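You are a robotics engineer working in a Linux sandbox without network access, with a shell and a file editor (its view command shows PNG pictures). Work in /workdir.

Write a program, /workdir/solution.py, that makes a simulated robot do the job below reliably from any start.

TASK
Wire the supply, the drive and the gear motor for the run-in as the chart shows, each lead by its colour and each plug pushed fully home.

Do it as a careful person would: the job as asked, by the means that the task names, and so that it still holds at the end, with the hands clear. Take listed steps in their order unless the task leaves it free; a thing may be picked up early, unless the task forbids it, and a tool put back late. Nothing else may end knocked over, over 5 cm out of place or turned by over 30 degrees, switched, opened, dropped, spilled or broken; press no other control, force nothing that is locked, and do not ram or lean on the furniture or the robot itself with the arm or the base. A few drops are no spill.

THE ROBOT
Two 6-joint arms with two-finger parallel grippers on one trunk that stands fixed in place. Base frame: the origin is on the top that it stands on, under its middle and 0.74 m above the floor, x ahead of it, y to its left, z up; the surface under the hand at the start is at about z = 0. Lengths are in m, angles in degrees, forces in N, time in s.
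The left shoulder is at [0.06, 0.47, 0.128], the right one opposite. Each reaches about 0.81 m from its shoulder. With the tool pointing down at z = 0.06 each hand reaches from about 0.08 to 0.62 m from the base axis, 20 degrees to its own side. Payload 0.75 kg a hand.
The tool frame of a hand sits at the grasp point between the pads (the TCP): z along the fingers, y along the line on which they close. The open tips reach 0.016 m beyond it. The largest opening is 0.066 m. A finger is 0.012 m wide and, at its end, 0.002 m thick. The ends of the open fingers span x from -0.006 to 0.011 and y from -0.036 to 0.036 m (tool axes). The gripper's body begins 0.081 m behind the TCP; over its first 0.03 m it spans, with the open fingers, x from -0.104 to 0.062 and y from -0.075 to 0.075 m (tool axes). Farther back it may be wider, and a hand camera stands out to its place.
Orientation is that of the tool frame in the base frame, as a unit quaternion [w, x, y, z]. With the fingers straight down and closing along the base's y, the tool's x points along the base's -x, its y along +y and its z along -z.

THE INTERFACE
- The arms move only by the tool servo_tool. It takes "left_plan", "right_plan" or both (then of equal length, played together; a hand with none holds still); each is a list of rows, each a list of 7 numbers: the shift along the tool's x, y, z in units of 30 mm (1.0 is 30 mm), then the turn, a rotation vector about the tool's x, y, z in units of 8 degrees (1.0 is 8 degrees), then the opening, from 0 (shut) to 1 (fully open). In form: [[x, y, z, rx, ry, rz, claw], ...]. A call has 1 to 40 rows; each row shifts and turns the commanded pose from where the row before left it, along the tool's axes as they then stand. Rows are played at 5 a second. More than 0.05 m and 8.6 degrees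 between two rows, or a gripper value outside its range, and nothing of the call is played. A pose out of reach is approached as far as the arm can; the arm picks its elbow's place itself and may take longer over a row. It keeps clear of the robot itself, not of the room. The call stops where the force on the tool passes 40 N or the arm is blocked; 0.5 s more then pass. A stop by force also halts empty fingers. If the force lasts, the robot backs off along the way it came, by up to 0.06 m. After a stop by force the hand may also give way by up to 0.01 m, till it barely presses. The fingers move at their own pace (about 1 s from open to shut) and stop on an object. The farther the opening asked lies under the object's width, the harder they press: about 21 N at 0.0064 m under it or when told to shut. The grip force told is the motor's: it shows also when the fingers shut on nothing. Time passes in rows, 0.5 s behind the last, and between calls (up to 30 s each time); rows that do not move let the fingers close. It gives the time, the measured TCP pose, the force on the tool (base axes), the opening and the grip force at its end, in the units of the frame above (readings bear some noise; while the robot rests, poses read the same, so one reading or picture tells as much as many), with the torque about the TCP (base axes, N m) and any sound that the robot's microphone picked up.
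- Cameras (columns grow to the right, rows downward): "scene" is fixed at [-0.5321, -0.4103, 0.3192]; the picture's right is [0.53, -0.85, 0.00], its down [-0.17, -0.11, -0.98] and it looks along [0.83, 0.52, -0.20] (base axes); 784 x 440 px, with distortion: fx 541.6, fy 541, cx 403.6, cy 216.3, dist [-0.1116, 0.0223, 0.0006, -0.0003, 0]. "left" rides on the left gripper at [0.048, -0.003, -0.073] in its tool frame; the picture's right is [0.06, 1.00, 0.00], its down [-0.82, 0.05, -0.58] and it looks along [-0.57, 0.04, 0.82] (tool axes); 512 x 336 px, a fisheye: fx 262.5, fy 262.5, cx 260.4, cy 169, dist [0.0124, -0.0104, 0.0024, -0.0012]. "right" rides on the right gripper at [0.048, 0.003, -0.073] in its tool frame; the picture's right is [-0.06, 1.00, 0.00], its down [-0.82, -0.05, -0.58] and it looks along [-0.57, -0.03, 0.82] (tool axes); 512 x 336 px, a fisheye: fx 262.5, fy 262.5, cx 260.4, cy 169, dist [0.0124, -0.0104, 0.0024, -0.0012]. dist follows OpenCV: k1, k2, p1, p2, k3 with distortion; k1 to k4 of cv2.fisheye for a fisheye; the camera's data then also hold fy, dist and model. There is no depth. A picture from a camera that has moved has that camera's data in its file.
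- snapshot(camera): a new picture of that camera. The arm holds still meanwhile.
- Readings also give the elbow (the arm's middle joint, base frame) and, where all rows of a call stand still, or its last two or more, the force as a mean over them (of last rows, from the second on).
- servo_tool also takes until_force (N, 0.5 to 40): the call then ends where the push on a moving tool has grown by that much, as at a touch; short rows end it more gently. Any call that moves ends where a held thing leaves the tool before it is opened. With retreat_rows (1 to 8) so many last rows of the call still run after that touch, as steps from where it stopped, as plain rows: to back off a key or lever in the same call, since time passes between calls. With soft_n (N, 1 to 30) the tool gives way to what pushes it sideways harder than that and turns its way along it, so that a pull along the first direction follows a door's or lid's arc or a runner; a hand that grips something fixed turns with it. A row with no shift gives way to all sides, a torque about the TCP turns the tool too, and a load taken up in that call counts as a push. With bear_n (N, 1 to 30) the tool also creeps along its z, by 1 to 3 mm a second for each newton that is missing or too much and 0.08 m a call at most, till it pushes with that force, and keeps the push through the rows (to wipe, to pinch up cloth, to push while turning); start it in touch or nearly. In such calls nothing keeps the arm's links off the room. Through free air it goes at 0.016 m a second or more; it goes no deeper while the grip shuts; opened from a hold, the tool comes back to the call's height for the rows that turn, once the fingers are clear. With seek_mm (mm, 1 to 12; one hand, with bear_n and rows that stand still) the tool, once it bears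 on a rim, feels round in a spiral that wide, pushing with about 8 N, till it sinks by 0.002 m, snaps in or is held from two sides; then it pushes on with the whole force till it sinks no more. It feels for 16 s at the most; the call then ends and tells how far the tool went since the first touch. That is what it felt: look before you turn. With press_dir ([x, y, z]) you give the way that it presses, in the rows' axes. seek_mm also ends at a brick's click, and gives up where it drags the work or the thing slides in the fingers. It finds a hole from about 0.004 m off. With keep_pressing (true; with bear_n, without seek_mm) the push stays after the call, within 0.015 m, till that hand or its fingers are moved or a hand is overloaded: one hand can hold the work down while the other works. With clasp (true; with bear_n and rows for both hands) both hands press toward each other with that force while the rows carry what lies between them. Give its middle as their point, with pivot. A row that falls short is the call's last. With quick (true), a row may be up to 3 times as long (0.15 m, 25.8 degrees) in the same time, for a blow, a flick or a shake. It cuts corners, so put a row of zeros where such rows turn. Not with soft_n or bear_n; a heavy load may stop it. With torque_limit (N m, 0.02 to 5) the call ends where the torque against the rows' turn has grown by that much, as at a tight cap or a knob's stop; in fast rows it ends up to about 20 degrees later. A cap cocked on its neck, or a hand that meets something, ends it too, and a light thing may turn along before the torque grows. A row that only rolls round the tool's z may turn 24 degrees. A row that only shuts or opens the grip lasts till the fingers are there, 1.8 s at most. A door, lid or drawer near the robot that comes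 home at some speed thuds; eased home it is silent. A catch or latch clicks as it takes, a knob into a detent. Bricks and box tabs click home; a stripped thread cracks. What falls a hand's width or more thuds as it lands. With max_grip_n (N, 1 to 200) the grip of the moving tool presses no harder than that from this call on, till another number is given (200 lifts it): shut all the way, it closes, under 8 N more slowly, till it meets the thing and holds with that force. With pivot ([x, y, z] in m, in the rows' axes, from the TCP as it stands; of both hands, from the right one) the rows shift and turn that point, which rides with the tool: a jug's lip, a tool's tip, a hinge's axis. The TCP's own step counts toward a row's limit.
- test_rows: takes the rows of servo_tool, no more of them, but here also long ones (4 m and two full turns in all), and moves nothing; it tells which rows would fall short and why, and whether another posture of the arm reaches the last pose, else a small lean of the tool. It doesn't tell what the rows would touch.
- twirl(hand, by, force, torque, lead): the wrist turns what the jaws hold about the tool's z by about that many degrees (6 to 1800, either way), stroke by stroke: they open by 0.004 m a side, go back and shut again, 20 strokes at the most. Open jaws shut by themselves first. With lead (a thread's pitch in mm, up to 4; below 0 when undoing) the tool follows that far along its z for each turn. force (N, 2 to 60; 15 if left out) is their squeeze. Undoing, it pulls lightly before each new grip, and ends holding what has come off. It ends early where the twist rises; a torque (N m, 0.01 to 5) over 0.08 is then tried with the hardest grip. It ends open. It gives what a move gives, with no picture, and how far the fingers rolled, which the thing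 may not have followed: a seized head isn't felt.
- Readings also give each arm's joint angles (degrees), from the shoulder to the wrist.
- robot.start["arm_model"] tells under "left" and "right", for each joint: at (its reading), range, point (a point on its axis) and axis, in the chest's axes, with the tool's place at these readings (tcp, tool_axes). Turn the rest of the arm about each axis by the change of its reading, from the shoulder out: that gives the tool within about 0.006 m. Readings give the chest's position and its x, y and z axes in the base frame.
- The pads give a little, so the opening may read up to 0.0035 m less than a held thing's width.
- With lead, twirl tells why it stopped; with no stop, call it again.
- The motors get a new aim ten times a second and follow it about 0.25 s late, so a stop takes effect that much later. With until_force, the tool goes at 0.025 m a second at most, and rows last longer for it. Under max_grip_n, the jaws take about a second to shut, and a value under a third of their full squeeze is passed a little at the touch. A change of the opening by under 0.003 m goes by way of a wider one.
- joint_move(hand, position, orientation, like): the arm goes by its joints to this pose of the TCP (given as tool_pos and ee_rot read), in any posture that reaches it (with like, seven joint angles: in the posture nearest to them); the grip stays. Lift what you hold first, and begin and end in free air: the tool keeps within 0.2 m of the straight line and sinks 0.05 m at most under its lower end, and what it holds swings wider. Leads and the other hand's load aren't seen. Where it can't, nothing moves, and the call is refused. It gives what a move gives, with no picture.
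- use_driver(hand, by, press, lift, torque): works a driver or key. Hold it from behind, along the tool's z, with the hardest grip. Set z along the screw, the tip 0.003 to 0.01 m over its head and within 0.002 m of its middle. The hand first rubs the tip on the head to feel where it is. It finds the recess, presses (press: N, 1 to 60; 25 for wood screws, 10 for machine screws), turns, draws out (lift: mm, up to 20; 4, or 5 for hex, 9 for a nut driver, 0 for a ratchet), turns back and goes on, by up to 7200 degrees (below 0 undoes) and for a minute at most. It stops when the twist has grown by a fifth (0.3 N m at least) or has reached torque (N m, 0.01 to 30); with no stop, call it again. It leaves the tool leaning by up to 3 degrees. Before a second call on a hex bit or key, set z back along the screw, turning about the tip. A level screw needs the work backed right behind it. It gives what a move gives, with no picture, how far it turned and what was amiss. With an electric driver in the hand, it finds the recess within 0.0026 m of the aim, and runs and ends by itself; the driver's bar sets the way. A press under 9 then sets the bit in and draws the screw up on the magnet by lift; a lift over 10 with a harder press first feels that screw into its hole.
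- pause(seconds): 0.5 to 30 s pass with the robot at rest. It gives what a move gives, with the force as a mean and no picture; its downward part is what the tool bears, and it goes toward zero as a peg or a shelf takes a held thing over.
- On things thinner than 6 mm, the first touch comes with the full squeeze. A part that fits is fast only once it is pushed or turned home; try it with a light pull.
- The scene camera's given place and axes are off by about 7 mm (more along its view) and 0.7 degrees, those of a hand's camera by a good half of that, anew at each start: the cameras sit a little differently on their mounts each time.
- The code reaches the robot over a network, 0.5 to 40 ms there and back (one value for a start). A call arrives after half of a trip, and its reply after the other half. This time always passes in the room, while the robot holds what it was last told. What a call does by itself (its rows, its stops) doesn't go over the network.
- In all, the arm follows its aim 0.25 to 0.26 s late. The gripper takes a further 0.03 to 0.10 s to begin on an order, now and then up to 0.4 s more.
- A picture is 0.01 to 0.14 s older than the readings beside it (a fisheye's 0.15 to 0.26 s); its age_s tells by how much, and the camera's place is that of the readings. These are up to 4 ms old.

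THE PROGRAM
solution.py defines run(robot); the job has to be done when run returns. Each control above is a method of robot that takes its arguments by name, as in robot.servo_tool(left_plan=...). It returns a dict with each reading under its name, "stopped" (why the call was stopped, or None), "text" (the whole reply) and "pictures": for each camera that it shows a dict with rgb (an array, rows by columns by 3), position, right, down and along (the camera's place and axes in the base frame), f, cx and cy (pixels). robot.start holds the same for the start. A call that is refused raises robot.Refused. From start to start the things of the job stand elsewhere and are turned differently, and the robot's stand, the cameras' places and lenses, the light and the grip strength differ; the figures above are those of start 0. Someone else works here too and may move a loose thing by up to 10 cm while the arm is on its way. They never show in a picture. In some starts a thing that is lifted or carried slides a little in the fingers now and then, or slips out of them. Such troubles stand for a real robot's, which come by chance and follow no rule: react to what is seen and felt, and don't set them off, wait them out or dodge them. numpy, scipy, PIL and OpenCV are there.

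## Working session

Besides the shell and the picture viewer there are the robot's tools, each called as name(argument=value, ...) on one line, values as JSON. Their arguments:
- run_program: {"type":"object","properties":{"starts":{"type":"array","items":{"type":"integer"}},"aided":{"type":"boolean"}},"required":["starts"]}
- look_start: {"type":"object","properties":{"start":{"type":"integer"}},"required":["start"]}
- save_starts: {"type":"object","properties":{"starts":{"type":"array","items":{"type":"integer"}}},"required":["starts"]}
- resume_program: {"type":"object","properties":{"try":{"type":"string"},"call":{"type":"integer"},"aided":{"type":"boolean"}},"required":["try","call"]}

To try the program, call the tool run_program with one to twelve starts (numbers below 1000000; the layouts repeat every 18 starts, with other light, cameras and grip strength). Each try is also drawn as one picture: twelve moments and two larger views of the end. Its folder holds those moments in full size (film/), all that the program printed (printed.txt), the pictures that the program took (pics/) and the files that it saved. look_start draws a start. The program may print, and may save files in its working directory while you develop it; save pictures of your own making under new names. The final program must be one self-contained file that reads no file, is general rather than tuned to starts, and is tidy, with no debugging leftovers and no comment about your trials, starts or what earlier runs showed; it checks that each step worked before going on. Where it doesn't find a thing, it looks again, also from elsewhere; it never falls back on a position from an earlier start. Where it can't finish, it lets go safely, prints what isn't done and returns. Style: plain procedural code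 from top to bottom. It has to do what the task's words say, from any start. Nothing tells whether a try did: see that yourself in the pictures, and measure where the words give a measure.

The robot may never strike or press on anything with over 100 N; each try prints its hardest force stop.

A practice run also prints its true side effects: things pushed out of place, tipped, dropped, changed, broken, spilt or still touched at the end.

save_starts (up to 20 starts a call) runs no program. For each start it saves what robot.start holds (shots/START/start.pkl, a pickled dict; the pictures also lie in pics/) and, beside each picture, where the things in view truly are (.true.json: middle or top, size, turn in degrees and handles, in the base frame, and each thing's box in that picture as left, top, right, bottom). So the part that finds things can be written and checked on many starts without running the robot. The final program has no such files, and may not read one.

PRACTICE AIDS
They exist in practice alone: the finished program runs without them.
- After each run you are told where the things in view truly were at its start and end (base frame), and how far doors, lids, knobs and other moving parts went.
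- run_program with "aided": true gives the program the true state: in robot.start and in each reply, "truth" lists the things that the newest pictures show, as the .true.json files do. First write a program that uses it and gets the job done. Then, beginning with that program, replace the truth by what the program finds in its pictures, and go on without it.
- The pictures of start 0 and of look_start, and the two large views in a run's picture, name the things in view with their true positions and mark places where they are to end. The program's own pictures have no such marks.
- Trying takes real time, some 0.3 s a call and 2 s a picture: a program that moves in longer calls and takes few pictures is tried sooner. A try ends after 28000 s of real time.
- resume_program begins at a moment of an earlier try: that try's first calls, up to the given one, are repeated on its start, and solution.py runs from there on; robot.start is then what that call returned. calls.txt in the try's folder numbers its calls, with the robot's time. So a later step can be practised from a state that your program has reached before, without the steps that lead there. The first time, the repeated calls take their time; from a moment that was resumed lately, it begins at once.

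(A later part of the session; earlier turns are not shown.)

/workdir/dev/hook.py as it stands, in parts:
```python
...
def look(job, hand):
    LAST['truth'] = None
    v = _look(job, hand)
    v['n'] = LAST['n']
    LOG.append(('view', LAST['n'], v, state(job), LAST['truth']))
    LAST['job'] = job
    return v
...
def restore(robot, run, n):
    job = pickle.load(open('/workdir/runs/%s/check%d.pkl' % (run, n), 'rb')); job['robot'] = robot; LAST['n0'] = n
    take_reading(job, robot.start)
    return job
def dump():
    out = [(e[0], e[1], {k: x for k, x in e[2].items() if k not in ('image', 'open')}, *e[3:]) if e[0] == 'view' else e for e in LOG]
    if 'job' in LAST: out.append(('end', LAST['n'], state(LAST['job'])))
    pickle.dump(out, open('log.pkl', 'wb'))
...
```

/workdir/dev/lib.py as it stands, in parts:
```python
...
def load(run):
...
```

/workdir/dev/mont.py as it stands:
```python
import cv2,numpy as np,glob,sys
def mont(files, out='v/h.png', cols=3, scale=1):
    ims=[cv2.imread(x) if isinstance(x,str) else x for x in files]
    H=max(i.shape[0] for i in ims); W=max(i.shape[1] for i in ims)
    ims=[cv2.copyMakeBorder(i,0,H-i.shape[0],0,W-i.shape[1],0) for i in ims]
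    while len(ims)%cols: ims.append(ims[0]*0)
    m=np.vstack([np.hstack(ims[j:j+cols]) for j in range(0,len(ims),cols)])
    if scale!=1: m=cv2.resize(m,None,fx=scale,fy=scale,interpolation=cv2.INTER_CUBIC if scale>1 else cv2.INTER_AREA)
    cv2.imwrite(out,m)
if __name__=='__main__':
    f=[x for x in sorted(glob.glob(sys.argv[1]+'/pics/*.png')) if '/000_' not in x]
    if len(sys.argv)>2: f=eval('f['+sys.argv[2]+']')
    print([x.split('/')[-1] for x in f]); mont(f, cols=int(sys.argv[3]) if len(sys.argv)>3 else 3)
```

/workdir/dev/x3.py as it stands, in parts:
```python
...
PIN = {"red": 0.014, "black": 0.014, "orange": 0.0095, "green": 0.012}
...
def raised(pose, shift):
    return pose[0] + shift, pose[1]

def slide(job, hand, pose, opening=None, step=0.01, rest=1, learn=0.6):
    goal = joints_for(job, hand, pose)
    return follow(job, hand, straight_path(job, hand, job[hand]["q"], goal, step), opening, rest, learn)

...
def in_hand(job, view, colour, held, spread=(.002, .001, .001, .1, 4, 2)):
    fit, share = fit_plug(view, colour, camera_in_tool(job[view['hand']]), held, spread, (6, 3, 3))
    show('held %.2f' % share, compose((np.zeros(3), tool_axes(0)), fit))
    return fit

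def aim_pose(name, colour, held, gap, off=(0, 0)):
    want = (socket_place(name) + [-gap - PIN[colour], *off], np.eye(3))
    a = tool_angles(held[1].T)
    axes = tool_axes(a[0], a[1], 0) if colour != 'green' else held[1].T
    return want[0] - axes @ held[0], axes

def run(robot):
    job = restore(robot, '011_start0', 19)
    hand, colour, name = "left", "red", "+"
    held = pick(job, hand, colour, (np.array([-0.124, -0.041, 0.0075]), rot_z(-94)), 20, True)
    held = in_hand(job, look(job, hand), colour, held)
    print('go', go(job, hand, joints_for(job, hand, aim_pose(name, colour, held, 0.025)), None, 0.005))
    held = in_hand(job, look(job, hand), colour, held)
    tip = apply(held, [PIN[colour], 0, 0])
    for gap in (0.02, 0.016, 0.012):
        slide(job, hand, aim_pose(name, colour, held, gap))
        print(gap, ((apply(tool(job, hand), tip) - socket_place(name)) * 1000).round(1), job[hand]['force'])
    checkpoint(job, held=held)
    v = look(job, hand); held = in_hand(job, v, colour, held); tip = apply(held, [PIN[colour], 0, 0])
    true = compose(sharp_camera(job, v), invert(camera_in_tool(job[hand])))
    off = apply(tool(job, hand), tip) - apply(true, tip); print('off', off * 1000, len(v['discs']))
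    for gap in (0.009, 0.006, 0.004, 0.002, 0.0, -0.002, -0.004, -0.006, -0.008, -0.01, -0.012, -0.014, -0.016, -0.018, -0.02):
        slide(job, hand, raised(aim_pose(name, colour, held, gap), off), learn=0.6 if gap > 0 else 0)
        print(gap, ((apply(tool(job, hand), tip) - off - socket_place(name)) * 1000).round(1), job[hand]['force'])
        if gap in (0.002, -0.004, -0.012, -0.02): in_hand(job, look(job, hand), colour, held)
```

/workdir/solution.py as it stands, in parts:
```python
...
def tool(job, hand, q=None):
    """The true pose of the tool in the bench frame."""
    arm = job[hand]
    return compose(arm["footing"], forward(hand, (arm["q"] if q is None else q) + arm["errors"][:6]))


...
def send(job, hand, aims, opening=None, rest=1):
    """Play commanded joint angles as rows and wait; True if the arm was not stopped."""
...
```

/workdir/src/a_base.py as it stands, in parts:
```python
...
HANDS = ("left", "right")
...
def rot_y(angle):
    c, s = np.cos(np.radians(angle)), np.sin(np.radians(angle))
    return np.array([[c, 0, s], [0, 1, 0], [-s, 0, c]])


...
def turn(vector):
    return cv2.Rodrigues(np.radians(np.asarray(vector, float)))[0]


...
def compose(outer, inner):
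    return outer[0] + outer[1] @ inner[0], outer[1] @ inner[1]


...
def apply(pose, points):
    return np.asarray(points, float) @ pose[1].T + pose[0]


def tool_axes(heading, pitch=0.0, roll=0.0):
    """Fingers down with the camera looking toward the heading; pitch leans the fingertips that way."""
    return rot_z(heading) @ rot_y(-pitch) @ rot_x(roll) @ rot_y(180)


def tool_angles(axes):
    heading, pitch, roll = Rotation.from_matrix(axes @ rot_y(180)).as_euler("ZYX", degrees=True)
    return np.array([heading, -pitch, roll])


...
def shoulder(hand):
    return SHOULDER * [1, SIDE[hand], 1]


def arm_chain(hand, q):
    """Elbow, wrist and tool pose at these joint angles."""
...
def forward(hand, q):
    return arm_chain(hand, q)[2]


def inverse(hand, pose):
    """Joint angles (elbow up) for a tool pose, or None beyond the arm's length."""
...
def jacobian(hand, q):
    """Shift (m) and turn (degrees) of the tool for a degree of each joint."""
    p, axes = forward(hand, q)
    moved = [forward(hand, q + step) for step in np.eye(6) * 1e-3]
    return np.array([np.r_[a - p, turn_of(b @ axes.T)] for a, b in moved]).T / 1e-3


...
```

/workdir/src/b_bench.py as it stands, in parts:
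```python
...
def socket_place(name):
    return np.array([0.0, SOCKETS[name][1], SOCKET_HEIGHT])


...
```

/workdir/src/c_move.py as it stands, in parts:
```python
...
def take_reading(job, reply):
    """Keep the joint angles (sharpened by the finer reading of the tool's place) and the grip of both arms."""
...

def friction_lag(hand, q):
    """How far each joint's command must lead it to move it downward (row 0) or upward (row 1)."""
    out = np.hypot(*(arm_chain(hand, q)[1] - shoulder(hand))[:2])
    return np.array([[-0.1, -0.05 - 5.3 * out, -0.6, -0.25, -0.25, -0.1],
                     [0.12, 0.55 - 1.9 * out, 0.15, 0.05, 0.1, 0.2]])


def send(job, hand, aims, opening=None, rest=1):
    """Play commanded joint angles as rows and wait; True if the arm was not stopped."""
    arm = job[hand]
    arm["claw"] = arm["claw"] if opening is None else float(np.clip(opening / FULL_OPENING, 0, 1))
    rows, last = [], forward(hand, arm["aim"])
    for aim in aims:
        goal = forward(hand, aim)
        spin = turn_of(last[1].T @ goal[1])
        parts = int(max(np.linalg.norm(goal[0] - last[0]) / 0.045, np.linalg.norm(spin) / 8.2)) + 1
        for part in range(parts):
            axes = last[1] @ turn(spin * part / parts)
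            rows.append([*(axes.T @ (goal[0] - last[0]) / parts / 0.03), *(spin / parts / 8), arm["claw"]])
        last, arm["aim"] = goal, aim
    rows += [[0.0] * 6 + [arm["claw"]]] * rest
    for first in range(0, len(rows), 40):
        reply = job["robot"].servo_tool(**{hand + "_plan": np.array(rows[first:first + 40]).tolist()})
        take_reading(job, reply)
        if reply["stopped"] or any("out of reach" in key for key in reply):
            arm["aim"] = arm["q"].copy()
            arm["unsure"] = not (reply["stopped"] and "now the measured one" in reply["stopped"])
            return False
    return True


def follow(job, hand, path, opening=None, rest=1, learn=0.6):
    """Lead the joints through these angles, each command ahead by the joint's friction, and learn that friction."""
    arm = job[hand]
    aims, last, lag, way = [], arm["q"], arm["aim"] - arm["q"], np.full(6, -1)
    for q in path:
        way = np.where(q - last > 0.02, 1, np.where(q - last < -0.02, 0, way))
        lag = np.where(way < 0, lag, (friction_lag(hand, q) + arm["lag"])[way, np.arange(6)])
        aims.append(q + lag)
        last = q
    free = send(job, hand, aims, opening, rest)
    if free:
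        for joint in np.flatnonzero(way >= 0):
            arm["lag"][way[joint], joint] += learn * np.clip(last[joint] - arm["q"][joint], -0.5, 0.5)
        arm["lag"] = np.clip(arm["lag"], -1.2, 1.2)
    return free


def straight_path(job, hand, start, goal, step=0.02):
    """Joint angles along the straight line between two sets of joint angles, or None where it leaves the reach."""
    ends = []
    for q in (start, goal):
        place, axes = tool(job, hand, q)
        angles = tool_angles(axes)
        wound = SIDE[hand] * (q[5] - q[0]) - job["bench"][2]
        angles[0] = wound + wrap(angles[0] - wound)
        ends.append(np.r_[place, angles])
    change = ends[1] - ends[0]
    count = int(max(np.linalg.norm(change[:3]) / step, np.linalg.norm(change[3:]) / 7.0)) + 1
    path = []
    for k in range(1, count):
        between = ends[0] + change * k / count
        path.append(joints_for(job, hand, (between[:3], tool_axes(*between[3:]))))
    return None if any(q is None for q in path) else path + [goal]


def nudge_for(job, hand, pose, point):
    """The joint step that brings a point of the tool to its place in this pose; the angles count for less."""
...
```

```bash
cd /workdir; cat >> dev/lib.py <<'E'
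def aims(job0,C,hand):
    """commanded joint angles after each call, from a known command"""
    pose=forward(hand,job0[hand]['aim']); out=[]; job={h:{} for h in HANDS}
    for c in C:
        if c[2]=='servo_tool' and hand+'_plan' in c[3]:
            for r in c[3][hand+'_plan']: pose=compose(pose,(np.array(r[:3])*0.03,turn(np.array(r[3:6])*8)))
            take_reading(job,c[4]); out.append((c[1],inverse(hand,pose),job[hand]['q'].copy(),c[4]))
    return out
E
cat > /tmp/a.py <<'E'
import sys; sys.path.insert(0,'/workdir/dev')
from lib import *
np.set_printoptions(precision=2)
job,V,C=load('013_start0'); j0=pickle.load(open('runs/011_start0/check19.pkl','rb'))
A=aims(j0,C,'left')
for a,b in zip(A,A[1:27]): print(b[0],'daim',b[1]-a[1],'dq',b[2]-a[2],'lag',b[1]-b[2])
print(A[22][2],friction_lag('left',A[22][2]))
E
python3 /tmp/a.py
```

```text
3 daim [-0.27  1.12  4.47  0.68 -5.72 -1.25] dq [-0.36  1.03  4.45  0.81 -5.77 -1.4 ] lag [-0.09 -0.02 -0.03  0.2  -0.35 -0.22]
5 daim [ 0.01  2.12 -1.5   0.16 -1.5  -0.38] dq [-0.01  2.31 -0.91  0.1  -1.11 -0.2 ] lag [-0.06 -0.21 -0.62  0.26 -0.75 -0.4 ]
6 daim [ 0.35  0.69 -0.37  0.02 -0.48 -0.08] dq [ 0.29  0.53 -0.24 -0.   -0.7  -0.2 ] lag [-0.01 -0.05 -0.75  0.28 -0.52 -0.28]
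7 daim [-0.3   0.26  0.82  0.03 -0.26 -0.02] dq [-0.03  0.31  0.2   0.22 -0.7  -0.5 ] lag [-0.28 -0.09 -0.13  0.09 -0.09  0.2 ]
8 daim [-0.1   0.1  -0.67 -0.41  0.7   0.47] dq [-0.17  0.12 -0.02 -0.12  0.68  0.3 ] lag [-0.21 -0.11 -0.78 -0.2  -0.07  0.38]
9 daim [-0.    0.09  0.01 -0.   -0.72  0.07] dq [-0.08  0.1  -0.09 -0.19 -0.59  0.4 ] lag [-0.14 -0.12 -0.67 -0.01 -0.2   0.05]
10 daim [ 0.28  0.1   0.74  0.38 -0.15 -0.63] dq [ 0.09  0.    0.03 -0.1  -0.09 -0.1 ] lag [ 0.06 -0.02  0.04  0.48 -0.27 -0.49]
11 daim [-0.01  0.1   0.05  0.02 -0.15 -0.03] dq [ 0.08  0.1   0.06 -0.   -0.13  0.  ] lag [-0.04 -0.02  0.03  0.5  -0.29 -0.52]
12 daim [-0.27  0.1   0.05  0.02 -0.15 -0.03] dq [-0.21  0.03  0.05  0.8  -0.08 -0.9 ] lag [-0.1   0.05  0.03 -0.28 -0.36  0.36]
13 daim [ 0.28  0.1   0.05 -0.33 -0.15  0.58] dq [-0.02 -0.02  0.07  0.1  -0.11  0.  ] lag [ 0.2   0.17  0.   -0.7  -0.4   0.94]
14 daim [ 0.   -2.79 -1.03 -0.14  1.4   0.18] dq [ 0.12 -0.09 -0.27 -0.8   1.02  0.9 ] lag [ 0.08 -2.53 -0.76 -0.05 -0.02  0.22]
15 daim [ 0.01  0.09  0.83  0.41 -0.8  -0.69] dq [ 0.11 -0.04  0.06  0.   -0.61  0.  ] lag [-0.02 -2.4   0.01  0.36 -0.21 -0.46]
16 daim [0. 0. 0. 0. 0. 0.] dq [-0.02 -0.09 -0.01  0.2   0.29 -0.5 ] lag [ 0.   -2.31  0.03  0.16 -0.5   0.04]
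17 daim [-0.05 -4.55 -3.97 -1.11  8.09  1.71] dq [ 0.05 -4.35 -3.25 -1.09  7.82  1.6 ] lag [-0.1  -2.5  -0.69  0.13 -0.22  0.15]
19 daim [ -2.3   -3.09  10.78 -23.92  13.47 104.37] dq [ -2.37  -5.5   10.08 -23.73  13.09 104.3 ] lag [-0.03 -0.1   0.   -0.06  0.16  0.21]
21 daim [-0.18  0.26 -0.78 -1.51  0.02  0.87] dq [-0.13  0.38 -0.27 -1.17  0.32  0.7 ] lag [-0.08 -0.21 -0.5  -0.4  -0.14  0.38]
22 daim [-0.55 -2.09  0.53 -0.25 -0.39 -1.16] dq [-0.37 -0.03  0.   -0.33 -0.28 -0.5 ] lag [-0.26 -2.28  0.03 -0.32 -0.25 -0.28]
23 daim [-0.65  2.23 -0.77 -0.05 -0.12 -0.49] dq [-0.74 -0.07  0.02 -0.17 -0.1  -0.5 ] lag [-0.18  0.02 -0.76 -0.2  -0.27 -0.26]
25 daim [-0.19  0.18  0.01 -0.85 -0.28  0.89] dq [-0.24  0.17 -0.05 -1.02 -0.42  0.4 ] lag [-0.13  0.04 -0.69 -0.03 -0.13  0.23]
26 daim [-0.38  0.14 -0.15  0.32  0.11 -1.01] dq [-0.36  0.21 -0.1   0.32 -0.01 -0.4 ] lag [-0.15 -0.03 -0.74 -0.02 -0.   -0.38]
27 daim [-0.28  0.04 -0.13 -0.18  0.01 -0.34] dq [-0.26  0.28 -0.21 -0.02  0.01 -0.7 ] lag [-0.18 -0.27 -0.67 -0.17 -0.   -0.02]
28 daim [-0.29 -2.2  -0.07 -0.03 -0.22  0.33] dq [-0.14  0.01 -0.27  0.23  0.01  0.  ] lag [-0.32 -2.48 -0.47 -0.43 -0.24  0.31]
30 daim [-0.37 -0.05  0.6  -0.16 -0.09 -0.69] dq [-0.04 -0.05  0.01  0.09 -0.01 -0.4 ] lag [-0.65 -2.48  0.12 -0.68 -0.32  0.02]
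31 daim [-0.27 -0.   -0.    0.01 -0.05 -0.28] dq [-0.09 -0.07  0.06  0.2  -0.1  -0.2 ] lag [-0.84 -2.41  0.06 -0.86 -0.27 -0.06]
32 daim [-0.27  2.38 -0.79  0.01 -0.05 -0.28] dq [-0.09  0.21 -0.18  0.21 -0.1  -0.5 ] lag [-1.02 -0.25 -0.55 -1.06 -0.22  0.16]
34 daim [-0.27 -0.   -0.11  0.01 -0.05  0.16] dq [ 0.    0.   -0.01 -0.   -0.01  0.2 ] lag [-1.3  -0.25 -0.65 -1.05 -0.26  0.12]
[ 78.12  17.48 102.72 -21.09  57.42  90.9 ] [[-0.1  -2.2  -0.6  -0.25 -0.25 -0.1 ]
 [ 0.12 -0.22  0.15  0.05  0.1   0.2 ]]
```

```bash
cd /workdir; cat > /tmp/a.py <<'E'
import sys; sys.path.insert(0,'/workdir/dev')
from lib import *
np.set_printoptions(precision=2)
job,V,C=load('013_start0'); j0=pickle.load(open('runs/011_start0/check19.pkl','rb'))
A=aims(j0,C,'left'); T=[];L=[]
for n,aim,q,r in A:
    J=jacobian('left',q); J[:3]*=180/np.pi
    tau=J.T@np.r_[r['left_wrist_force'],r['left_ft_torque']]; T.append(tau); L.append(aim-q)
    if n<28: print(n,'tau',tau,'lag',aim-q)
T=np.array(T);L=np.array(L)
for j in range(6):
    k,c=np.polyfit(L[:,j],T[:,j],1); print(j,k.round(2),c.round(2),(np.std(T[:,j]-k*L[:,j]-c)/abs(k)).round(3),np.std(L[:,j]).round(2))
print([k for k in A[5][3]])
E
python3 /tmp/a.py
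```

```text
1 tau [ 0.51 -1.67 -1.36  0.17 -0.26  0.  ] lag [-0.18 -0.11 -0.04  0.33 -0.41 -0.38]
3 tau [-0.09 -1.57 -1.45  0.05 -0.36  0.04] lag [-0.09 -0.02 -0.03  0.2  -0.35 -0.22]
5 tau [ 0.09  0.75  2.56 -0.13  1.48 -0.04] lag [-0.06 -0.21 -0.62  0.26 -0.75 -0.4 ]
6 tau [-0.33  0.25  2.09 -0.1   1.31  0.01] lag [-0.01 -0.05 -0.75  0.28 -0.52 -0.28]
7 tau [ 0.15 -1.36 -0.76  0.1  -0.21  0.03] lag [-0.28 -0.09 -0.13  0.09 -0.09  0.2 ]
8 tau [-0.21  0.23  1.92 -0.06  1.    0.02] lag [-0.21 -0.11 -0.78 -0.2  -0.07  0.38]
9 tau [ 0.04 -0.34  0.9   0.07  0.74  0.05] lag [-0.14 -0.12 -0.67 -0.01 -0.2   0.05]
10 tau [ 0.1  -1.42 -1.25  0.15 -0.3   0.07] lag [ 0.06 -0.02  0.04  0.48 -0.27 -0.49]
11 tau [-0.1  -1.43 -1.11  0.09 -0.19  0.07] lag [-0.04 -0.02  0.03  0.5  -0.29 -0.52]
12 tau [ 0.48 -3.95 -2.01  0.14 -0.1  -0.03] lag [-0.1   0.05  0.03 -0.28 -0.36  0.36]
13 tau [-0.15 -5.56 -2.93  0.   -0.21 -0.07] lag [ 0.2   0.17  0.   -0.7  -0.4   0.94]
14 tau [0.28 1.99 1.3  0.05 0.19 0.01] lag [ 0.08 -2.53 -0.76 -0.05 -0.02  0.22]
15 tau [-0.09  0.17 -2.42  0.03 -1.42  0.01] lag [-0.02 -2.4   0.01  0.36 -0.21 -0.46]
16 tau [ 0.27 -0.35 -1.27  0.02 -0.79 -0.06] lag [ 0.   -2.31  0.03  0.16 -0.5   0.04]
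17 tau [-0.14  2.08  1.46 -0.03  0.21  0.02] lag [-0.1  -2.5  -0.69  0.13 -0.22  0.15]
19 tau [-0.05 -0.55 -0.41 -0.15 -0.18 -0.03] lag [-0.03 -0.1   0.   -0.06  0.16  0.21]
21 tau [-0.31  0.19  2.33  0.34  1.33  0.04] lag [-0.08 -0.21 -0.5  -0.4  -0.14  0.38]
22 tau [ 0.76  0.57 -1.74  0.14 -1.33  0.05] lag [-0.26 -2.28  0.03 -0.32 -0.25 -0.28]
23 tau [-0.34 -0.11  1.28  0.15  1.04  0.06] lag [-0.18  0.02 -0.76 -0.2  -0.27 -0.26]
25 tau [-0.31 -0.14  0.97  0.11  0.83  0.02] lag [-0.13  0.04 -0.69 -0.03 -0.13  0.23]
26 tau [-0.23  0.2   2.12  0.22  1.38 -0.  ] lag [-0.15 -0.03 -0.74 -0.02 -0.   -0.38]
27 tau [-0.06  0.55  2.29  0.37  1.18  0.04] lag [-0.18 -0.27 -0.67 -0.17 -0.   -0.02]
0 -2.82 -0.19 0.141 0.8
1 -0.83 -0.82 1.478 1.01
2 -4.91 -1.32 0.177 0.37
3 -1.14 0.14 0.257 0.85
4 -1.44 0.1 0.733 0.19
5 -0.05 0.01 0.735 0.31
['stopped', 'text', 'time', 'left_tool_pos', 'left_ee_rot', 'left_wrist_force', 'left_ft_torque', 'left_opening', 'left_grasp_force', 'left_joint angles', 'left_elbow', 'right_tool_pos', 'right_ee_rot', 'right_wrist_force', 'right_ft_torque', 'right_opening', 'right_grasp_force', 'right_joint angles', 'right_elbow', "left joints allow a turn about the tool's z of", 'chest position', 'chest axes']
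```

```bash
cd /workdir; python3 - <<'E'
s=open('dev/x3.py').read()
open('dev/xlib.py','w').write(s[:s.index('def run(robot):')])
E
cat > dev/x4.py <<'E'

def run(robot):
    job = restore(robot, '013_start0', 42)
    hand = 'left'
    slide(job, hand, raised(tool(job, hand), [-0.02, 0, 0]))
    out = []
    for j in range(6):
        a0 = job[hand]['aim'].copy(); R = []
        up = np.arange(1, 17) * 0.08
        seq = np.r_[up, up[-1] - np.arange(1, 21) * 0.08] if j != 1 else np.r_[2.2 + up, 2.2 + up[-1] - 1.6 - np.arange(1, 21) * 0.08]
        for d in seq:
            send(job, hand, [a0 + np.eye(6)[j] * d])
            R.append(np.r_[job[hand]['aim'], job[hand]['q']])
        out.append(R)
        send(job, hand, [a0])
    pickle.dump(np.array(out), open('steps.pkl', 'wb'))
E
cat > dev/build.sh <<'E'
#!/bin/bash
# usage: build.sh [experiment.py ...]   (dev build with logging hook)
cd /workdir; cat src/*.py "$@" dev/hook.py > solution.py; python3 -c "import ast;ast.parse(open('solution.py').read())" && wc -l solution.py
E
dev/build.sh dev/xlib.py dev/x4.py
```

```text
994 solution.py
```

resume_program(try="runs/013_start0", call=42, aided=true)

```text
start 0: the program ran to its end; ended at 275 s after 223 calls; force stops 0; side effects: ri red lead b is still touched; picture: runs/014_start0/film.png
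truly, at the start (base frame, m): red lead middle [0.143, 0.141, 0.003]; red plug middle [0.181, 0.318, 0.008], turned -11.0 degrees; red plug middle [0.112, -0.037, 0.008], turned 176.0 degrees; black lead middle [0.174, 0.03, 0.003]; black plug middle [0.19, 0.207, 0.008], turned -12.0 degrees; black plug middle [0.183, -0.149, 0.008], turned -175.0 degrees; orange lead middle [0.082, -0.028, 0.007]; orange plug middle [0.082, 0.145, 0.008], turned -176.0 degrees; orange plug middle [0.027, -0.196, 0.008], turned 172.0 degrees; green lead middle [0.073, -0.065, 0.003]; green plug middle [0.046, 0.112, 0.008], turned 8.0 degrees; green plug middle [0.097, -0.241, 0.008], turned -178.0 degrees; wiring chart middle [0.516, -0.015, 0.142], turned -109.0 degrees
truly, at the end (base frame, m): red lead middle [0.136, 0.163, 0.016]; red plug middle [0.182, 0.325, 0.008], turned -14.0 degrees; red plug middle [0.179, 0.074, 0.054], turned -90.0 degrees; black lead middle [0.174, 0.03, 0.003]; black plug middle [0.19, 0.207, 0.008], turned -12.0 degrees; black plug middle [0.183, -0.149, 0.008], turned -175.0 degrees; orange lead middle [0.082, -0.028, 0.007]; orange plug middle [0.082, 0.145, 0.008], turned -176.0 degrees; orange plug middle [0.027, -0.196, 0.008], turned 172.0 degrees; green lead middle [0.073, -0.065, 0.003]; green plug middle [0.046, 0.112, 0.008], turned 8.0 degrees; green plug middle [0.097, -0.241, 0.008], turned -178.0 degrees; wiring chart middle [0.516, -0.015, 0.142], turned -109.0 degrees
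cpu 2 s, robot time 274.9, calls 223
```

```bash
cd /workdir; cat > /tmp/a.py <<'E'
import pickle,numpy as np,cv2
S=pickle.load(open('runs/014_start0/steps.pkl','rb'))
im=np.full((600,1500,3),255,np.uint8)
cols=[(255,0,0),(0,150,0),(0,0,255),(200,150,0),(200,0,200),(0,0,0)]
for j in range(6):
    ox,oy=(j%3)*500+20,(j//3)*300+250
    for y in np.arange(-0.5,1.6,0.5): cv2.line(im,(ox,int(oy-y*130)),(ox+460,int(oy-y*130)),(220,220,220))
    P=lambda v:np.c_[ox+np.arange(36)*13,oy-v*130].astype(np.int32)
    a=S[j,:,j]-S[j,0,j]; cv2.polylines(im,[P(a)],False,(150,150,150),1)
    for k in range(6): cv2.polylines(im,[P(S[j,:,6+k]-S[j,0,6+k])],False,cols[k],2 if k==j else 1)
    print(j,(S[j,:,j]-S[j,:,6+j]).round(2)[::2])
cv2.imwrite('v/h.png',im)
E
python3 /tmp/a.py
```

```text
0 [ 0.07  0.19  0.17  0.3   0.26  0.36  0.14  0.27  0.19  0.03 -0.14 -0.11
 -0.1  -0.26 -0.22 -0.25 -0.1  -0.16]
1 [-0.05  0.05  0.14  0.26  0.38  0.21  0.31  0.45 -1.38 -1.48 -1.64 -1.73
 -1.86 -1.95 -1.92 -2.02 -2.03 -1.88]
2 [-0.62 -0.75 -0.63 -0.54 -0.63 -0.52 -0.4  -0.57 -0.6  -0.73 -0.84 -0.93
 -0.92 -1.04 -1.08 -1.09 -0.91 -1.07]
3 [-0.08  0.07  0.23 -0.11  0.05 -0.29 -0.04  0.12 -0.59 -0.25 -0.42 -0.57
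 -0.32 -0.39 -0.15 -0.31 -0.47 -0.63]
4 [ 0.14  0.34  0.49  0.66  0.82  0.77  0.81  0.7   0.42  0.18 -0.   -0.11
 -0.27 -0.4  -0.15 -0.11 -0.06  0.06]
5 [ 0.27  0.43  0.59  0.35  0.41  0.57  0.13  0.29  0.29  0.13 -0.03 -0.19
 -0.35 -0.51 -0.67  0.17  0.01 -0.15]
```

View /workdir/v/h.png

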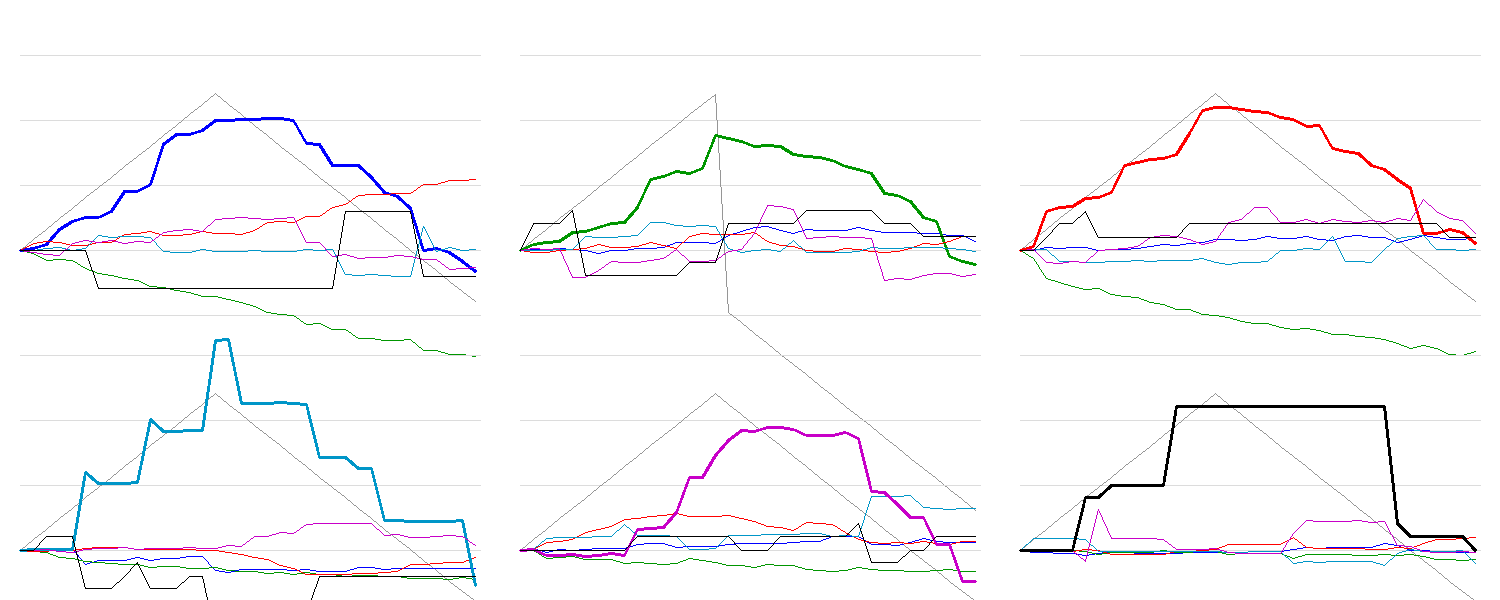

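```bash
cd /workdir; cat > dev/x4.py <<'E'

def run(robot):
    job = restore(robot, '013_start0', 42)
    hand = 'left'
    slide(job, hand, raised(tool(job, hand), [-0.02, 0, 0]))
    out = []
    for j in range(6):
        a0 = job[hand]['aim'].copy(); R = []
        up = np.arange(1, 17) * 0.08
        seq = np.r_[up, up[-1] - np.arange(1, 21) * 0.08] if j != 1 else np.r_[2.2 + up, 2.2 + up[-1] - 1.6 - np.arange(1, 21) * 0.08]
        for d in seq:
            a = a0 + np.eye(6)[j] * d
            send(job, hand, [a + np.eye(6)[5] * 3, a])
            R.append(np.r_[job[hand]['aim'], job[hand]['q']])
        out.append(R)
        send(job, hand, [a0])
    pickle.dump(np.array(out), open('steps.pkl', 'wb'))
E
dev/build.sh dev/xlib.py dev/x4.py
```

```text
995 solution.py
```

resume_program(try="runs/013_start0", call=42, aided=true)

```text
start 0: the program ran to its end; ended at 318 s after 223 calls; force stops 0; side effects: ri red lead b is still touched; picture: runs/015_start0/film.png
truly, at the start (base frame, m): red lead middle [0.143, 0.141, 0.003]; red plug middle [0.181, 0.318, 0.008], turned -11.0 degrees; red plug middle [0.112, -0.037, 0.008], turned 176.0 degrees; black lead middle [0.174, 0.03, 0.003]; black plug middle [0.19, 0.207, 0.008], turned -12.0 degrees; black plug middle [0.183, -0.149, 0.008], turned -175.0 degrees; orange lead middle [0.082, -0.028, 0.007]; orange plug middle [0.082, 0.145, 0.008], turned -176.0 degrees; orange plug middle [0.027, -0.196, 0.008], turned 172.0 degrees; green lead middle [0.073, -0.065, 0.003]; green plug middle [0.046, 0.112, 0.008], turned 8.0 degrees; green plug middle [0.097, -0.241, 0.008], turned -178.0 degrees; wiring chart middle [0.516, -0.015, 0.142], turned -109.0 degrees
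truly, at the end (base frame, m): red lead middle [0.135, 0.164, 0.017]; red plug middle [0.183, 0.326, 0.008], turned -10.0 degrees; red plug middle [0.179, 0.074, 0.054], turned -90.0 degrees; black lead middle [0.174, 0.03, 0.003]; black plug middle [0.19, 0.207, 0.008], turned -12.0 degrees; black plug middle [0.183, -0.149, 0.008], turned -175.0 degrees; orange lead middle [0.082, -0.028, 0.007]; orange plug middle [0.082, 0.145, 0.008], turned -176.0 degrees; orange plug middle [0.027, -0.196, 0.008], turned 172.0 degrees; green lead middle [0.073, -0.065, 0.003]; green plug middle [0.046, 0.112, 0.008], turned 8.0 degrees; green plug middle [0.097, -0.241, 0.008], turned -178.0 degrees; wiring chart middle [0.516, -0.015, 0.142], turned -109.0 degrees
cpu 2 s, robot time 318.4, calls 223
```

```bash
cd /workdir; sed -i 's/014_start0/015_start0/' /tmp/a.py; cp /tmp/a.py dev/steps.py; python3 /tmp/a.py
```

```text
0 [ 0.06  0.12  0.19  0.21  0.05  0.22  0.17  0.18  0.15 -0.01 -0.14 -0.13
 -0.11 -0.07 -0.02 -0.06  0.07 -0.09]
1 [ 0.15 -0.01 -0.03  0.1   0.05  0.17  0.21  0.25 -1.43 -1.53 -1.64 -1.74
 -1.8  -1.87 -1.86 -1.95 -1.83 -1.85]
2 [-0.63 -0.56 -0.44 -0.45 -0.51 -0.44 -0.52 -0.45 -0.52 -0.67 -0.83 -0.94
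 -1.03 -1.01 -1.14 -0.89 -1.01 -1.1 ]
3 [-0.1  -0.24 -0.18 -0.31 -0.27 -0.29 -0.22 -0.37 -0.26 -0.22 -0.08 -0.14
 -0.1  -0.18 -0.14 -0.2  -0.17 -0.03]
4 [0.28 0.12 0.36 0.24 0.31 0.18 0.23 0.2  0.09 0.22 0.17 0.12 0.25 0.09
 0.1  0.15 0.09 0.25]
5 [-0.13 -0.27 -0.51 -0.35 -0.19 -0.33 -0.07 -0.21 -0.21 -0.17 -0.53 -0.09
 -0.75 -0.01 -0.37 -0.23 -0.39 -0.15]
```

View /workdir/v/h.png

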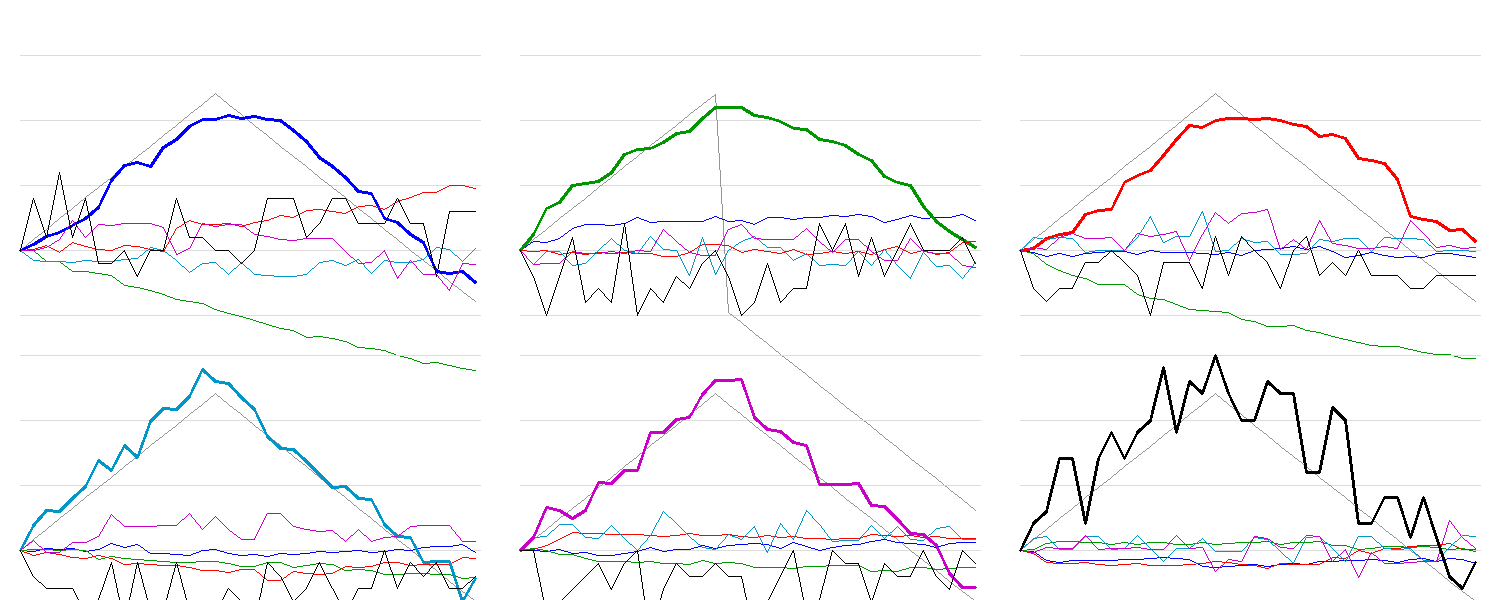

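```bash
cd /workdir; python3 - <<'E'
s=open('src/c_move.py').read()
a=s.index('def friction_lag'); b=s.index('def send(')
s=s[:a]+'''def friction_band(hand, q):
    """How far each joint's command leads it at rest under its load, and how much more it takes to move it."""
    out = np.hypot(*(arm_chain(hand, q)[1] - shoulder(hand))[:2])
    return np.array([0.0, 0.25 - 3.2 * out, -0.45, -0.1, 0.0, 0.0]), np.array([0.11, 0.3 + 1.7 * out, 0.32, 0.04, 0.04, 0.04])


'''+s[b:]
a=s.index('def follow('); b=s.index('def straight_path')
s=s[:a]+'''def follow(job, hand, path, opening=None, rest=1, learn=0.7):
    """Lead the joints through these angles, each command ahead by the joint's friction, and learn that friction.

    The motors' aims follow a command only once it is some way off, so the wrist rolls a little before the last one.
    """
    arm = job[hand]
    aims, last, way = [], arm["q"], np.zeros(6, int)
    for q in path:
        way = np.where(abs(q - last) > 0.02, np.sign(q - last), way).astype(int)
        sag, friction = friction_band(hand, q)
        aims.append(q + sag + way * friction + arm["lag"][0] + way * arm["lag"][1])
        last = q
    free = send(job, hand, aims[:-1] + [aims[-1] + [0, 0, 0, 0, 0, ROLL_BACK], aims[-1]], opening, rest)
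    if free:
        miss = learn * np.clip(last - arm["q"], -0.6, 0.6)
        arm["lag"] += [miss * np.r_[0.7 * abs(way[:3]), 1, 1, 0.5], miss * np.r_[0.3 * way[:3], 0, 0, 0]]
        arm["lag"] = np.clip(arm["lag"], [[-1.2], [-0.08]], [[1.2], [0.3]])
    return free


'''+s[b:]
s+='''

ROLL_BACK = 1.6
'''
open('src/c_move.py','w').write(s)
E
cat > dev/x4.py <<'E'

def run(robot):
    job = restore(robot, '013_start0', 42)
    hand, colour, name = 'left', 'red', '+'
    job[hand]['lag'] = np.zeros((2, 6))
    held = compose((np.zeros(3), tool_axes(0)), (np.array([0.0093, 0, -0.0165]), rot_y(19.5)))
    tip = apply(held, [PIN[colour], 0, 0]); off = np.array([0.0004, 0.0003, 0.0001])
    def where(): return ((apply(tool(job, hand), tip) - off - socket_place(name)) * 1000).round(1)
    for o in ((0, 0), (1, 0), (2, 0), (-1, 0), (-2, 0), (0, 1), (0, 2), (0, -1), (0, -2), (3, 0), (0, 3)):
        o = np.array(o) / 1000
        slide(job, hand, raised(aim_pose(name, colour, held, 0.008, o), off), step=0.004)
        line = [where()]
        for k in range(5):
            pose = raised(aim_pose(name, colour, held, (0.005, 0.003, 0.002, 0.002, 0.002)[k], o), off)
            follow(job, hand, [job[hand]["q"] + nudge_for(job, hand, pose, tip)]); line.append(where())
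            if k > 0 and np.linalg.norm(where()[1:] - o * 1000) < 0.35: break
        print(o * 1000, *line)
        slide(job, hand, raised(aim_pose(name, colour, held, -0.002, o), off), step=0.001, learn=0); a = where(), job[hand]['force']
        slide(job, hand, raised(aim_pose(name, colour, held, -0.006, o), off), step=0.001, learn=0)
        print('      push', *a, where(), job[hand]['force'])
        v = look(job, hand)
        slide(job, hand, raised(aim_pose(name, colour, held, 0.004, o), off), step=0.003, learn=0)
    in_hand(job, look(job, hand), colour, held)
E
dev/build.sh dev/xlib.py dev/x4.py
```

```text
1006 solution.py
```

resume_program(try="runs/013_start0", call=42, aided=true)

```text
start 0: the program ran to its end; ended at 187 s after 95 calls; force stops 0; side effects: ri red lead b is still touched; picture: runs/016_start0/film.png
truly, at the start (base frame, m): red lead middle [0.143, 0.141, 0.003]; red plug middle [0.181, 0.318, 0.008], turned -11.0 degrees; red plug middle [0.112, -0.037, 0.008], turned 176.0 degrees; black lead middle [0.174, 0.03, 0.003]; black plug middle [0.19, 0.207, 0.008], turned -12.0 degrees; black plug middle [0.183, -0.149, 0.008], turned -175.0 degrees; orange lead middle [0.082, -0.028, 0.007]; orange plug middle [0.082, 0.145, 0.008], turned -176.0 degrees; orange plug middle [0.027, -0.196, 0.008], turned 172.0 degrees; green lead middle [0.073, -0.065, 0.003]; green plug middle [0.046, 0.112, 0.008], turned 8.0 degrees; green plug middle [0.097, -0.241, 0.008], turned -178.0 degrees; wiring chart middle [0.516, -0.015, 0.142], turned -109.0 degrees
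truly, at the end (base frame, m): red lead middle [0.147, 0.161, 0.013]; red plug middle [0.174, 0.324, 0.008], turned -28.0 degrees; red plug middle [0.204, 0.072, 0.051], turned -90.0 degrees; black lead middle [0.174, 0.03, 0.003]; black plug middle [0.19, 0.207, 0.008], turned -12.0 degrees; black plug middle [0.183, -0.149, 0.008], turned -175.0 degrees; orange lead middle [0.082, -0.028, 0.007]; orange plug middle [0.082, 0.145, 0.008], turned -176.0 degrees; orange plug middle [0.027, -0.196, 0.008], turned 172.0 degrees; green lead middle [0.073, -0.065, 0.003]; green plug middle [0.046, 0.112, 0.008], turned 8.0 degrees; green plug middle [0.097, -0.241, 0.008], turned -178.0 degrees; wiring chart middle [0.516, -0.015, 0.142], turned -109.0 degrees
[0. 0.] [-8.7 -0.4 -0.6] [-5.6 -0.1  0.1] [-2.1 -0.5 -0.3] [-1.7 -0.6  0.1] [-2.4  0.5  0.1] [-1.4 -0.3  0.2]
      push [ 0.9 -0.2  0.2] [-1.7  7.6  0.8] [ 2.3  0.  -0.1] [-2.9  2.9 -2.4]
[1. 0.] [-8.4  0.9  0.2] [-5.1  0.5  0.7] [-2.6  0.6  0. ] [-2.6  0.7 -0.2] [-1.7  1.3  0.4] [-1.6  1.6  0.3]
      push [1.  0.3 0.2] [-2.9  5.7 -0.5] [ 2.7 -0.1 -0.2] [-1.8 -1.9  0.4]
[2. 0.] [-8.3  1.9 -0.8] [-5.   1.8  0.7] [-2.7  1.4  0.6] [-1.9  2.1 -0.3]
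      push [ 0.1  1.1 -0.8] [-2.9  6.2  0.2] [2.5 0.1 0.1] [-2.5 -0.8 -2.7]
[-1.  0.] [-8.3 -1.1 -0.5] [-5.1 -1.7  0. ] [-2.5 -0.2 -0.2] [-1.9 -1.1 -0.7] [-2.  -1.1 -0.1]
      push [ 1.2 -0.1 -0.1] [-3.   7.3  1.7] [ 3.1  0.  -0.2] [-5.1 11.1  1.4]
[-2.  0.] [-7.4 -2.1  0.2] [-5.2 -1.4 -0.1] [-3.3 -2.5  0.3] [-1.6 -1.8  0. ]
      push [-0.1 -1.7  0.3] [-3.6  3.6 -1. ] [ 0.3 -1.6 -0.6] [-7.2 10.7  3.3]
[0. 1.] [-8.2 -0.5  0.4] [-5.3  0.5  1.1] [-2.1 -0.4  1.4] [-1.6  0.4  0.4] [-2.1  0.3  0.9]
      push [ 0.7 -0.8  0.4] [-3.6  9.2 -1.1] [ 2.7 -0.1  0.1] [-2.1 -3.5 -4.7]
[0. 2.] [-7.8 -0.2  2.1] [-5.1 -0.2  2.7] [-3.5 -0.3  2. ]
      push [ 0.5 -0.1  1.1] [-3.1  4.   0.4] [ 0.8 -0.4  0.9] [-5.4  5.5 -4.1]
[ 0. -1.] [-8.1  0.2 -1. ] [-4.3  0.7 -1.2] [-2.6 -0.7 -1.1] [-2.5 -0.5 -1. ] [-2.6  0.7 -1.3] [-1.  -0.2 -0.7]
      push [ 0.6 -0.  -0.8] [-3.8  7.9  1.2] [ 1.1 -0.3 -0.7] [-5.5  6.7  4.5]
[ 0. -2.] [-8.3  0.1 -1.5] [-5.4 -1.2 -1.3] [-3.5  0.5 -2.8] [-1.7  0.1 -2.2]
      push [-0.  -0.  -2.1] [-2.8  2.   0.2] [ 0.4 -0.4 -1.7] [-6.8  9.   2.2]
[3. 0.] [-8.6  2.6 -0.6] [-5.   4.   0.1] [-2.4  3.4 -0.2] [-2.2  3.   0.1]
      push [0.  1.4 0. ] [-2.2  2.3  0.6] [ 1.7  0.1 -0.3] [-3.8 -0.5 -3.6]
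[0. 3.] [-8.  -0.8  3.3] [-5.4 -0.4  3.2] [-3.   0.1  2.7]
      push [-0.6 -0.   2. ] [-3.7  7.6 -0.9] [-0.1 -0.3  1.4] [-6.3  7.  -1.3]
held 0.52 [  8.6  -0.5 -12.4] [-1.  13.2 -0.3]
cpu 2 s, robot time 187.3, calls 95
```

```bash
cd /workdir; cat > dev/x4.py <<'E'

def run(robot):
    job = restore(robot, '013_start0', 42)
    hand, colour, name = 'left', 'red', '+'
    job[hand]['lag'] = np.zeros((2, 6))
    held = compose((np.zeros(3), tool_axes(0)), (np.array([0.0093, 0, -0.0165]), rot_y(19.5)))
    tip = apply(held, [PIN[colour], 0, 0]); off = np.array([0.0004, 0.0003, 0.0001])
    def where(): return ((apply(tool(job, hand), tip) - off - socket_place(name)) * 1000).round(1)
    for gap in (0.008, 0.005, 0.002):
        follow(job, hand, [job[hand]["q"] + nudge_for(job, hand, raised(aim_pose(name, colour, held, gap), off), tip)], learn=0.4); print(where())
    for gap in list(range(2, 50, 3)):
        slide(job, hand, raised(aim_pose(name, colour, held, -gap / 1000), off), step=0.1, learn=0)
        print(gap, where(), job[hand]['force'], tool_angles(tool(job, hand)[1]).round(1))
        if gap in (8, 17, 26): look(job, hand)
        if job[hand]['force'][0] < -28: break
    look(job, hand)
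    for gap in list(range(16, -20, -3)):
        slide(job, hand, raised(aim_pose(name, colour, held, -gap / 1000), off), step=0.1, learn=0)
        print(gap, where(), job[hand]['force'])
        if gap == 13: look(job, hand)
    look(job, hand)
E
dev/build.sh dev/xlib.py dev/x4.py
```

```text
1004 solution.py
```

resume_program(try="runs/013_start0", call=42, aided=true)

```text
start 0: the program ran to its end; ended at 104 s after 37 calls; force stops 0; side effects: ri red lead b is still touched; picture: runs/017_start0/film.png
truly, at the start (base frame, m): red lead middle [0.143, 0.141, 0.003]; red plug middle [0.181, 0.318, 0.008], turned -11.0 degrees; red plug middle [0.112, -0.037, 0.008], turned 176.0 degrees; black lead middle [0.174, 0.03, 0.003]; black plug middle [0.19, 0.207, 0.008], turned -12.0 degrees; black plug middle [0.183, -0.149, 0.008], turned -175.0 degrees; orange lead middle [0.082, -0.028, 0.007]; orange plug middle [0.082, 0.145, 0.008], turned -176.0 degrees; orange plug middle [0.027, -0.196, 0.008], turned 172.0 degrees; green lead middle [0.073, -0.065, 0.003]; green plug middle [0.046, 0.112, 0.008], turned 8.0 degrees; green plug middle [0.097, -0.241, 0.008], turned -178.0 degrees; wiring chart middle [0.516, -0.015, 0.142], turned -109.0 degrees
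truly, at the end (base frame, m): red lead middle [0.142, 0.162, 0.012]; red plug middle [0.174, 0.323, 0.008], turned -28.0 degrees; red plug middle [0.188, 0.072, 0.051], turned -90.0 degrees; black lead middle [0.174, 0.03, 0.003]; black plug middle [0.19, 0.207, 0.008], turned -12.0 degrees; black plug middle [0.183, -0.149, 0.008], turned -175.0 degrees; orange lead middle [0.082, -0.028, 0.007]; orange plug middle [0.082, 0.145, 0.008], turned -176.0 degrees; orange plug middle [0.027, -0.196, 0.008], turned 172.0 degrees; green lead middle [0.073, -0.065, 0.003]; green plug middle [0.046, 0.112, 0.008], turned 8.0 degrees; green plug middle [0.097, -0.241, 0.008], turned -178.0 degrees; wiring chart middle [0.516, -0.015, 0.142], turned -109.0 degrees
[-8.3  0.3 -0.9]
[-5.8 -0.9  0.1]
[-0.8 -0.3  0.1]
2 [ 0.9  0.  -0.2] [-0.2 -1.5 -1.4] [-0.4 19.3  0.3]
5 [ 2.8  0.1 -0.3] [-3.1  6.3  2.3] [ 0.3 19.3  0. ]
8 [ 5.4  0.1 -0.2] [-3.2  7.   1.4] [ 0.2 19.4  0.2]
11 [ 6.8 -0.2 -0.5] [-6.   8.   3.2] [ 0.4 19.2 -0. ]
14 [ 7.7 -0.  -0.5] [-8.6 10.4  3.3] [ 0.4 19.   0.1]
17 [ 8.3 -0.1 -0.4] [-9.9 12.2  1.8] [-0.  19.   0.3]
20 [ 9.3 -0.5 -0.6] [-11.8   9.    4.9] [ 0.3 18.7  0.1]
   !! call 13 None [('heard', 'snap')]
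23 [13.2 -0.3 -0.9] [-12.3  10.7   4.7] [ 0.1 18.7  0.2]
26 [13.3 -0.4 -0.9] [-13.2  12.    6.2] [-0.2 18.6  0.3]
29 [13.4 -0.4 -1.3] [-17.   12.4   7.1] [-0.3 18.3  0.4]
32 [13.5 -0.4 -1.5] [-18.5  11.1   8.5] [-0.1 18.1  0.4]
35 [13.8 -0.4 -1.4] [-21.5  16.2   8.1] [-0.1 17.8  0.3]
38 [13.9 -0.7 -1.9] [-23.8  16.6   9. ] [-0.5 17.3  0.5]
41 [16.1 -0.5 -3. ] [-25.2  19.1   9. ] [-0.6 17.3  0.8]
44 [17.2 -0.8 -3.5] [-25.6  18.5   7.3] [-1.1 17.2  0.9]
47 [18.3 -0.4 -3.9] [-29.   23.4   8.1] [-0.4 17.1  0.7]
16 [18.2 -0.1 -3.3] [  5.8 -10.9  -7.2]
13 [18.2  0.  -2.9] [  7.7 -15.8  -8.8]
10 [17.8  0.3 -2.7] [  9.7 -17.   -9.4]
7 [15.4  0.2 -2.3] [ 10.7 -15.1  -8.8]
   !! call 29 None [('heard', 'pop')]
4 [ 4.4 -0.4  0.8] [ 2.2 -7.7 -2.1]
1 [1.5 0.6 0.1] [ 1.2 -6.7 -0.5]
-2 [-1.7  0.4  0.3] [ 1.3 -7.2 -2. ]
-5 [-5.3  0.2  0.1] [ 1.  -3.6  0.2]
-8 [-8.  -0.3  0.3] [ 1.7 -7.7 -2.8]
-11 [-10.5   0.1   0.2] [ 1.5 -7.6 -2.3]
-14 [-13.6  -0.1  -0. ] [ 0.3 -5.5 -3.7]
-17 [-16.   -0.1   0.2] [ 2.1 -7.8 -1.5]
cpu 1 s, robot time 104.2, calls 37
```

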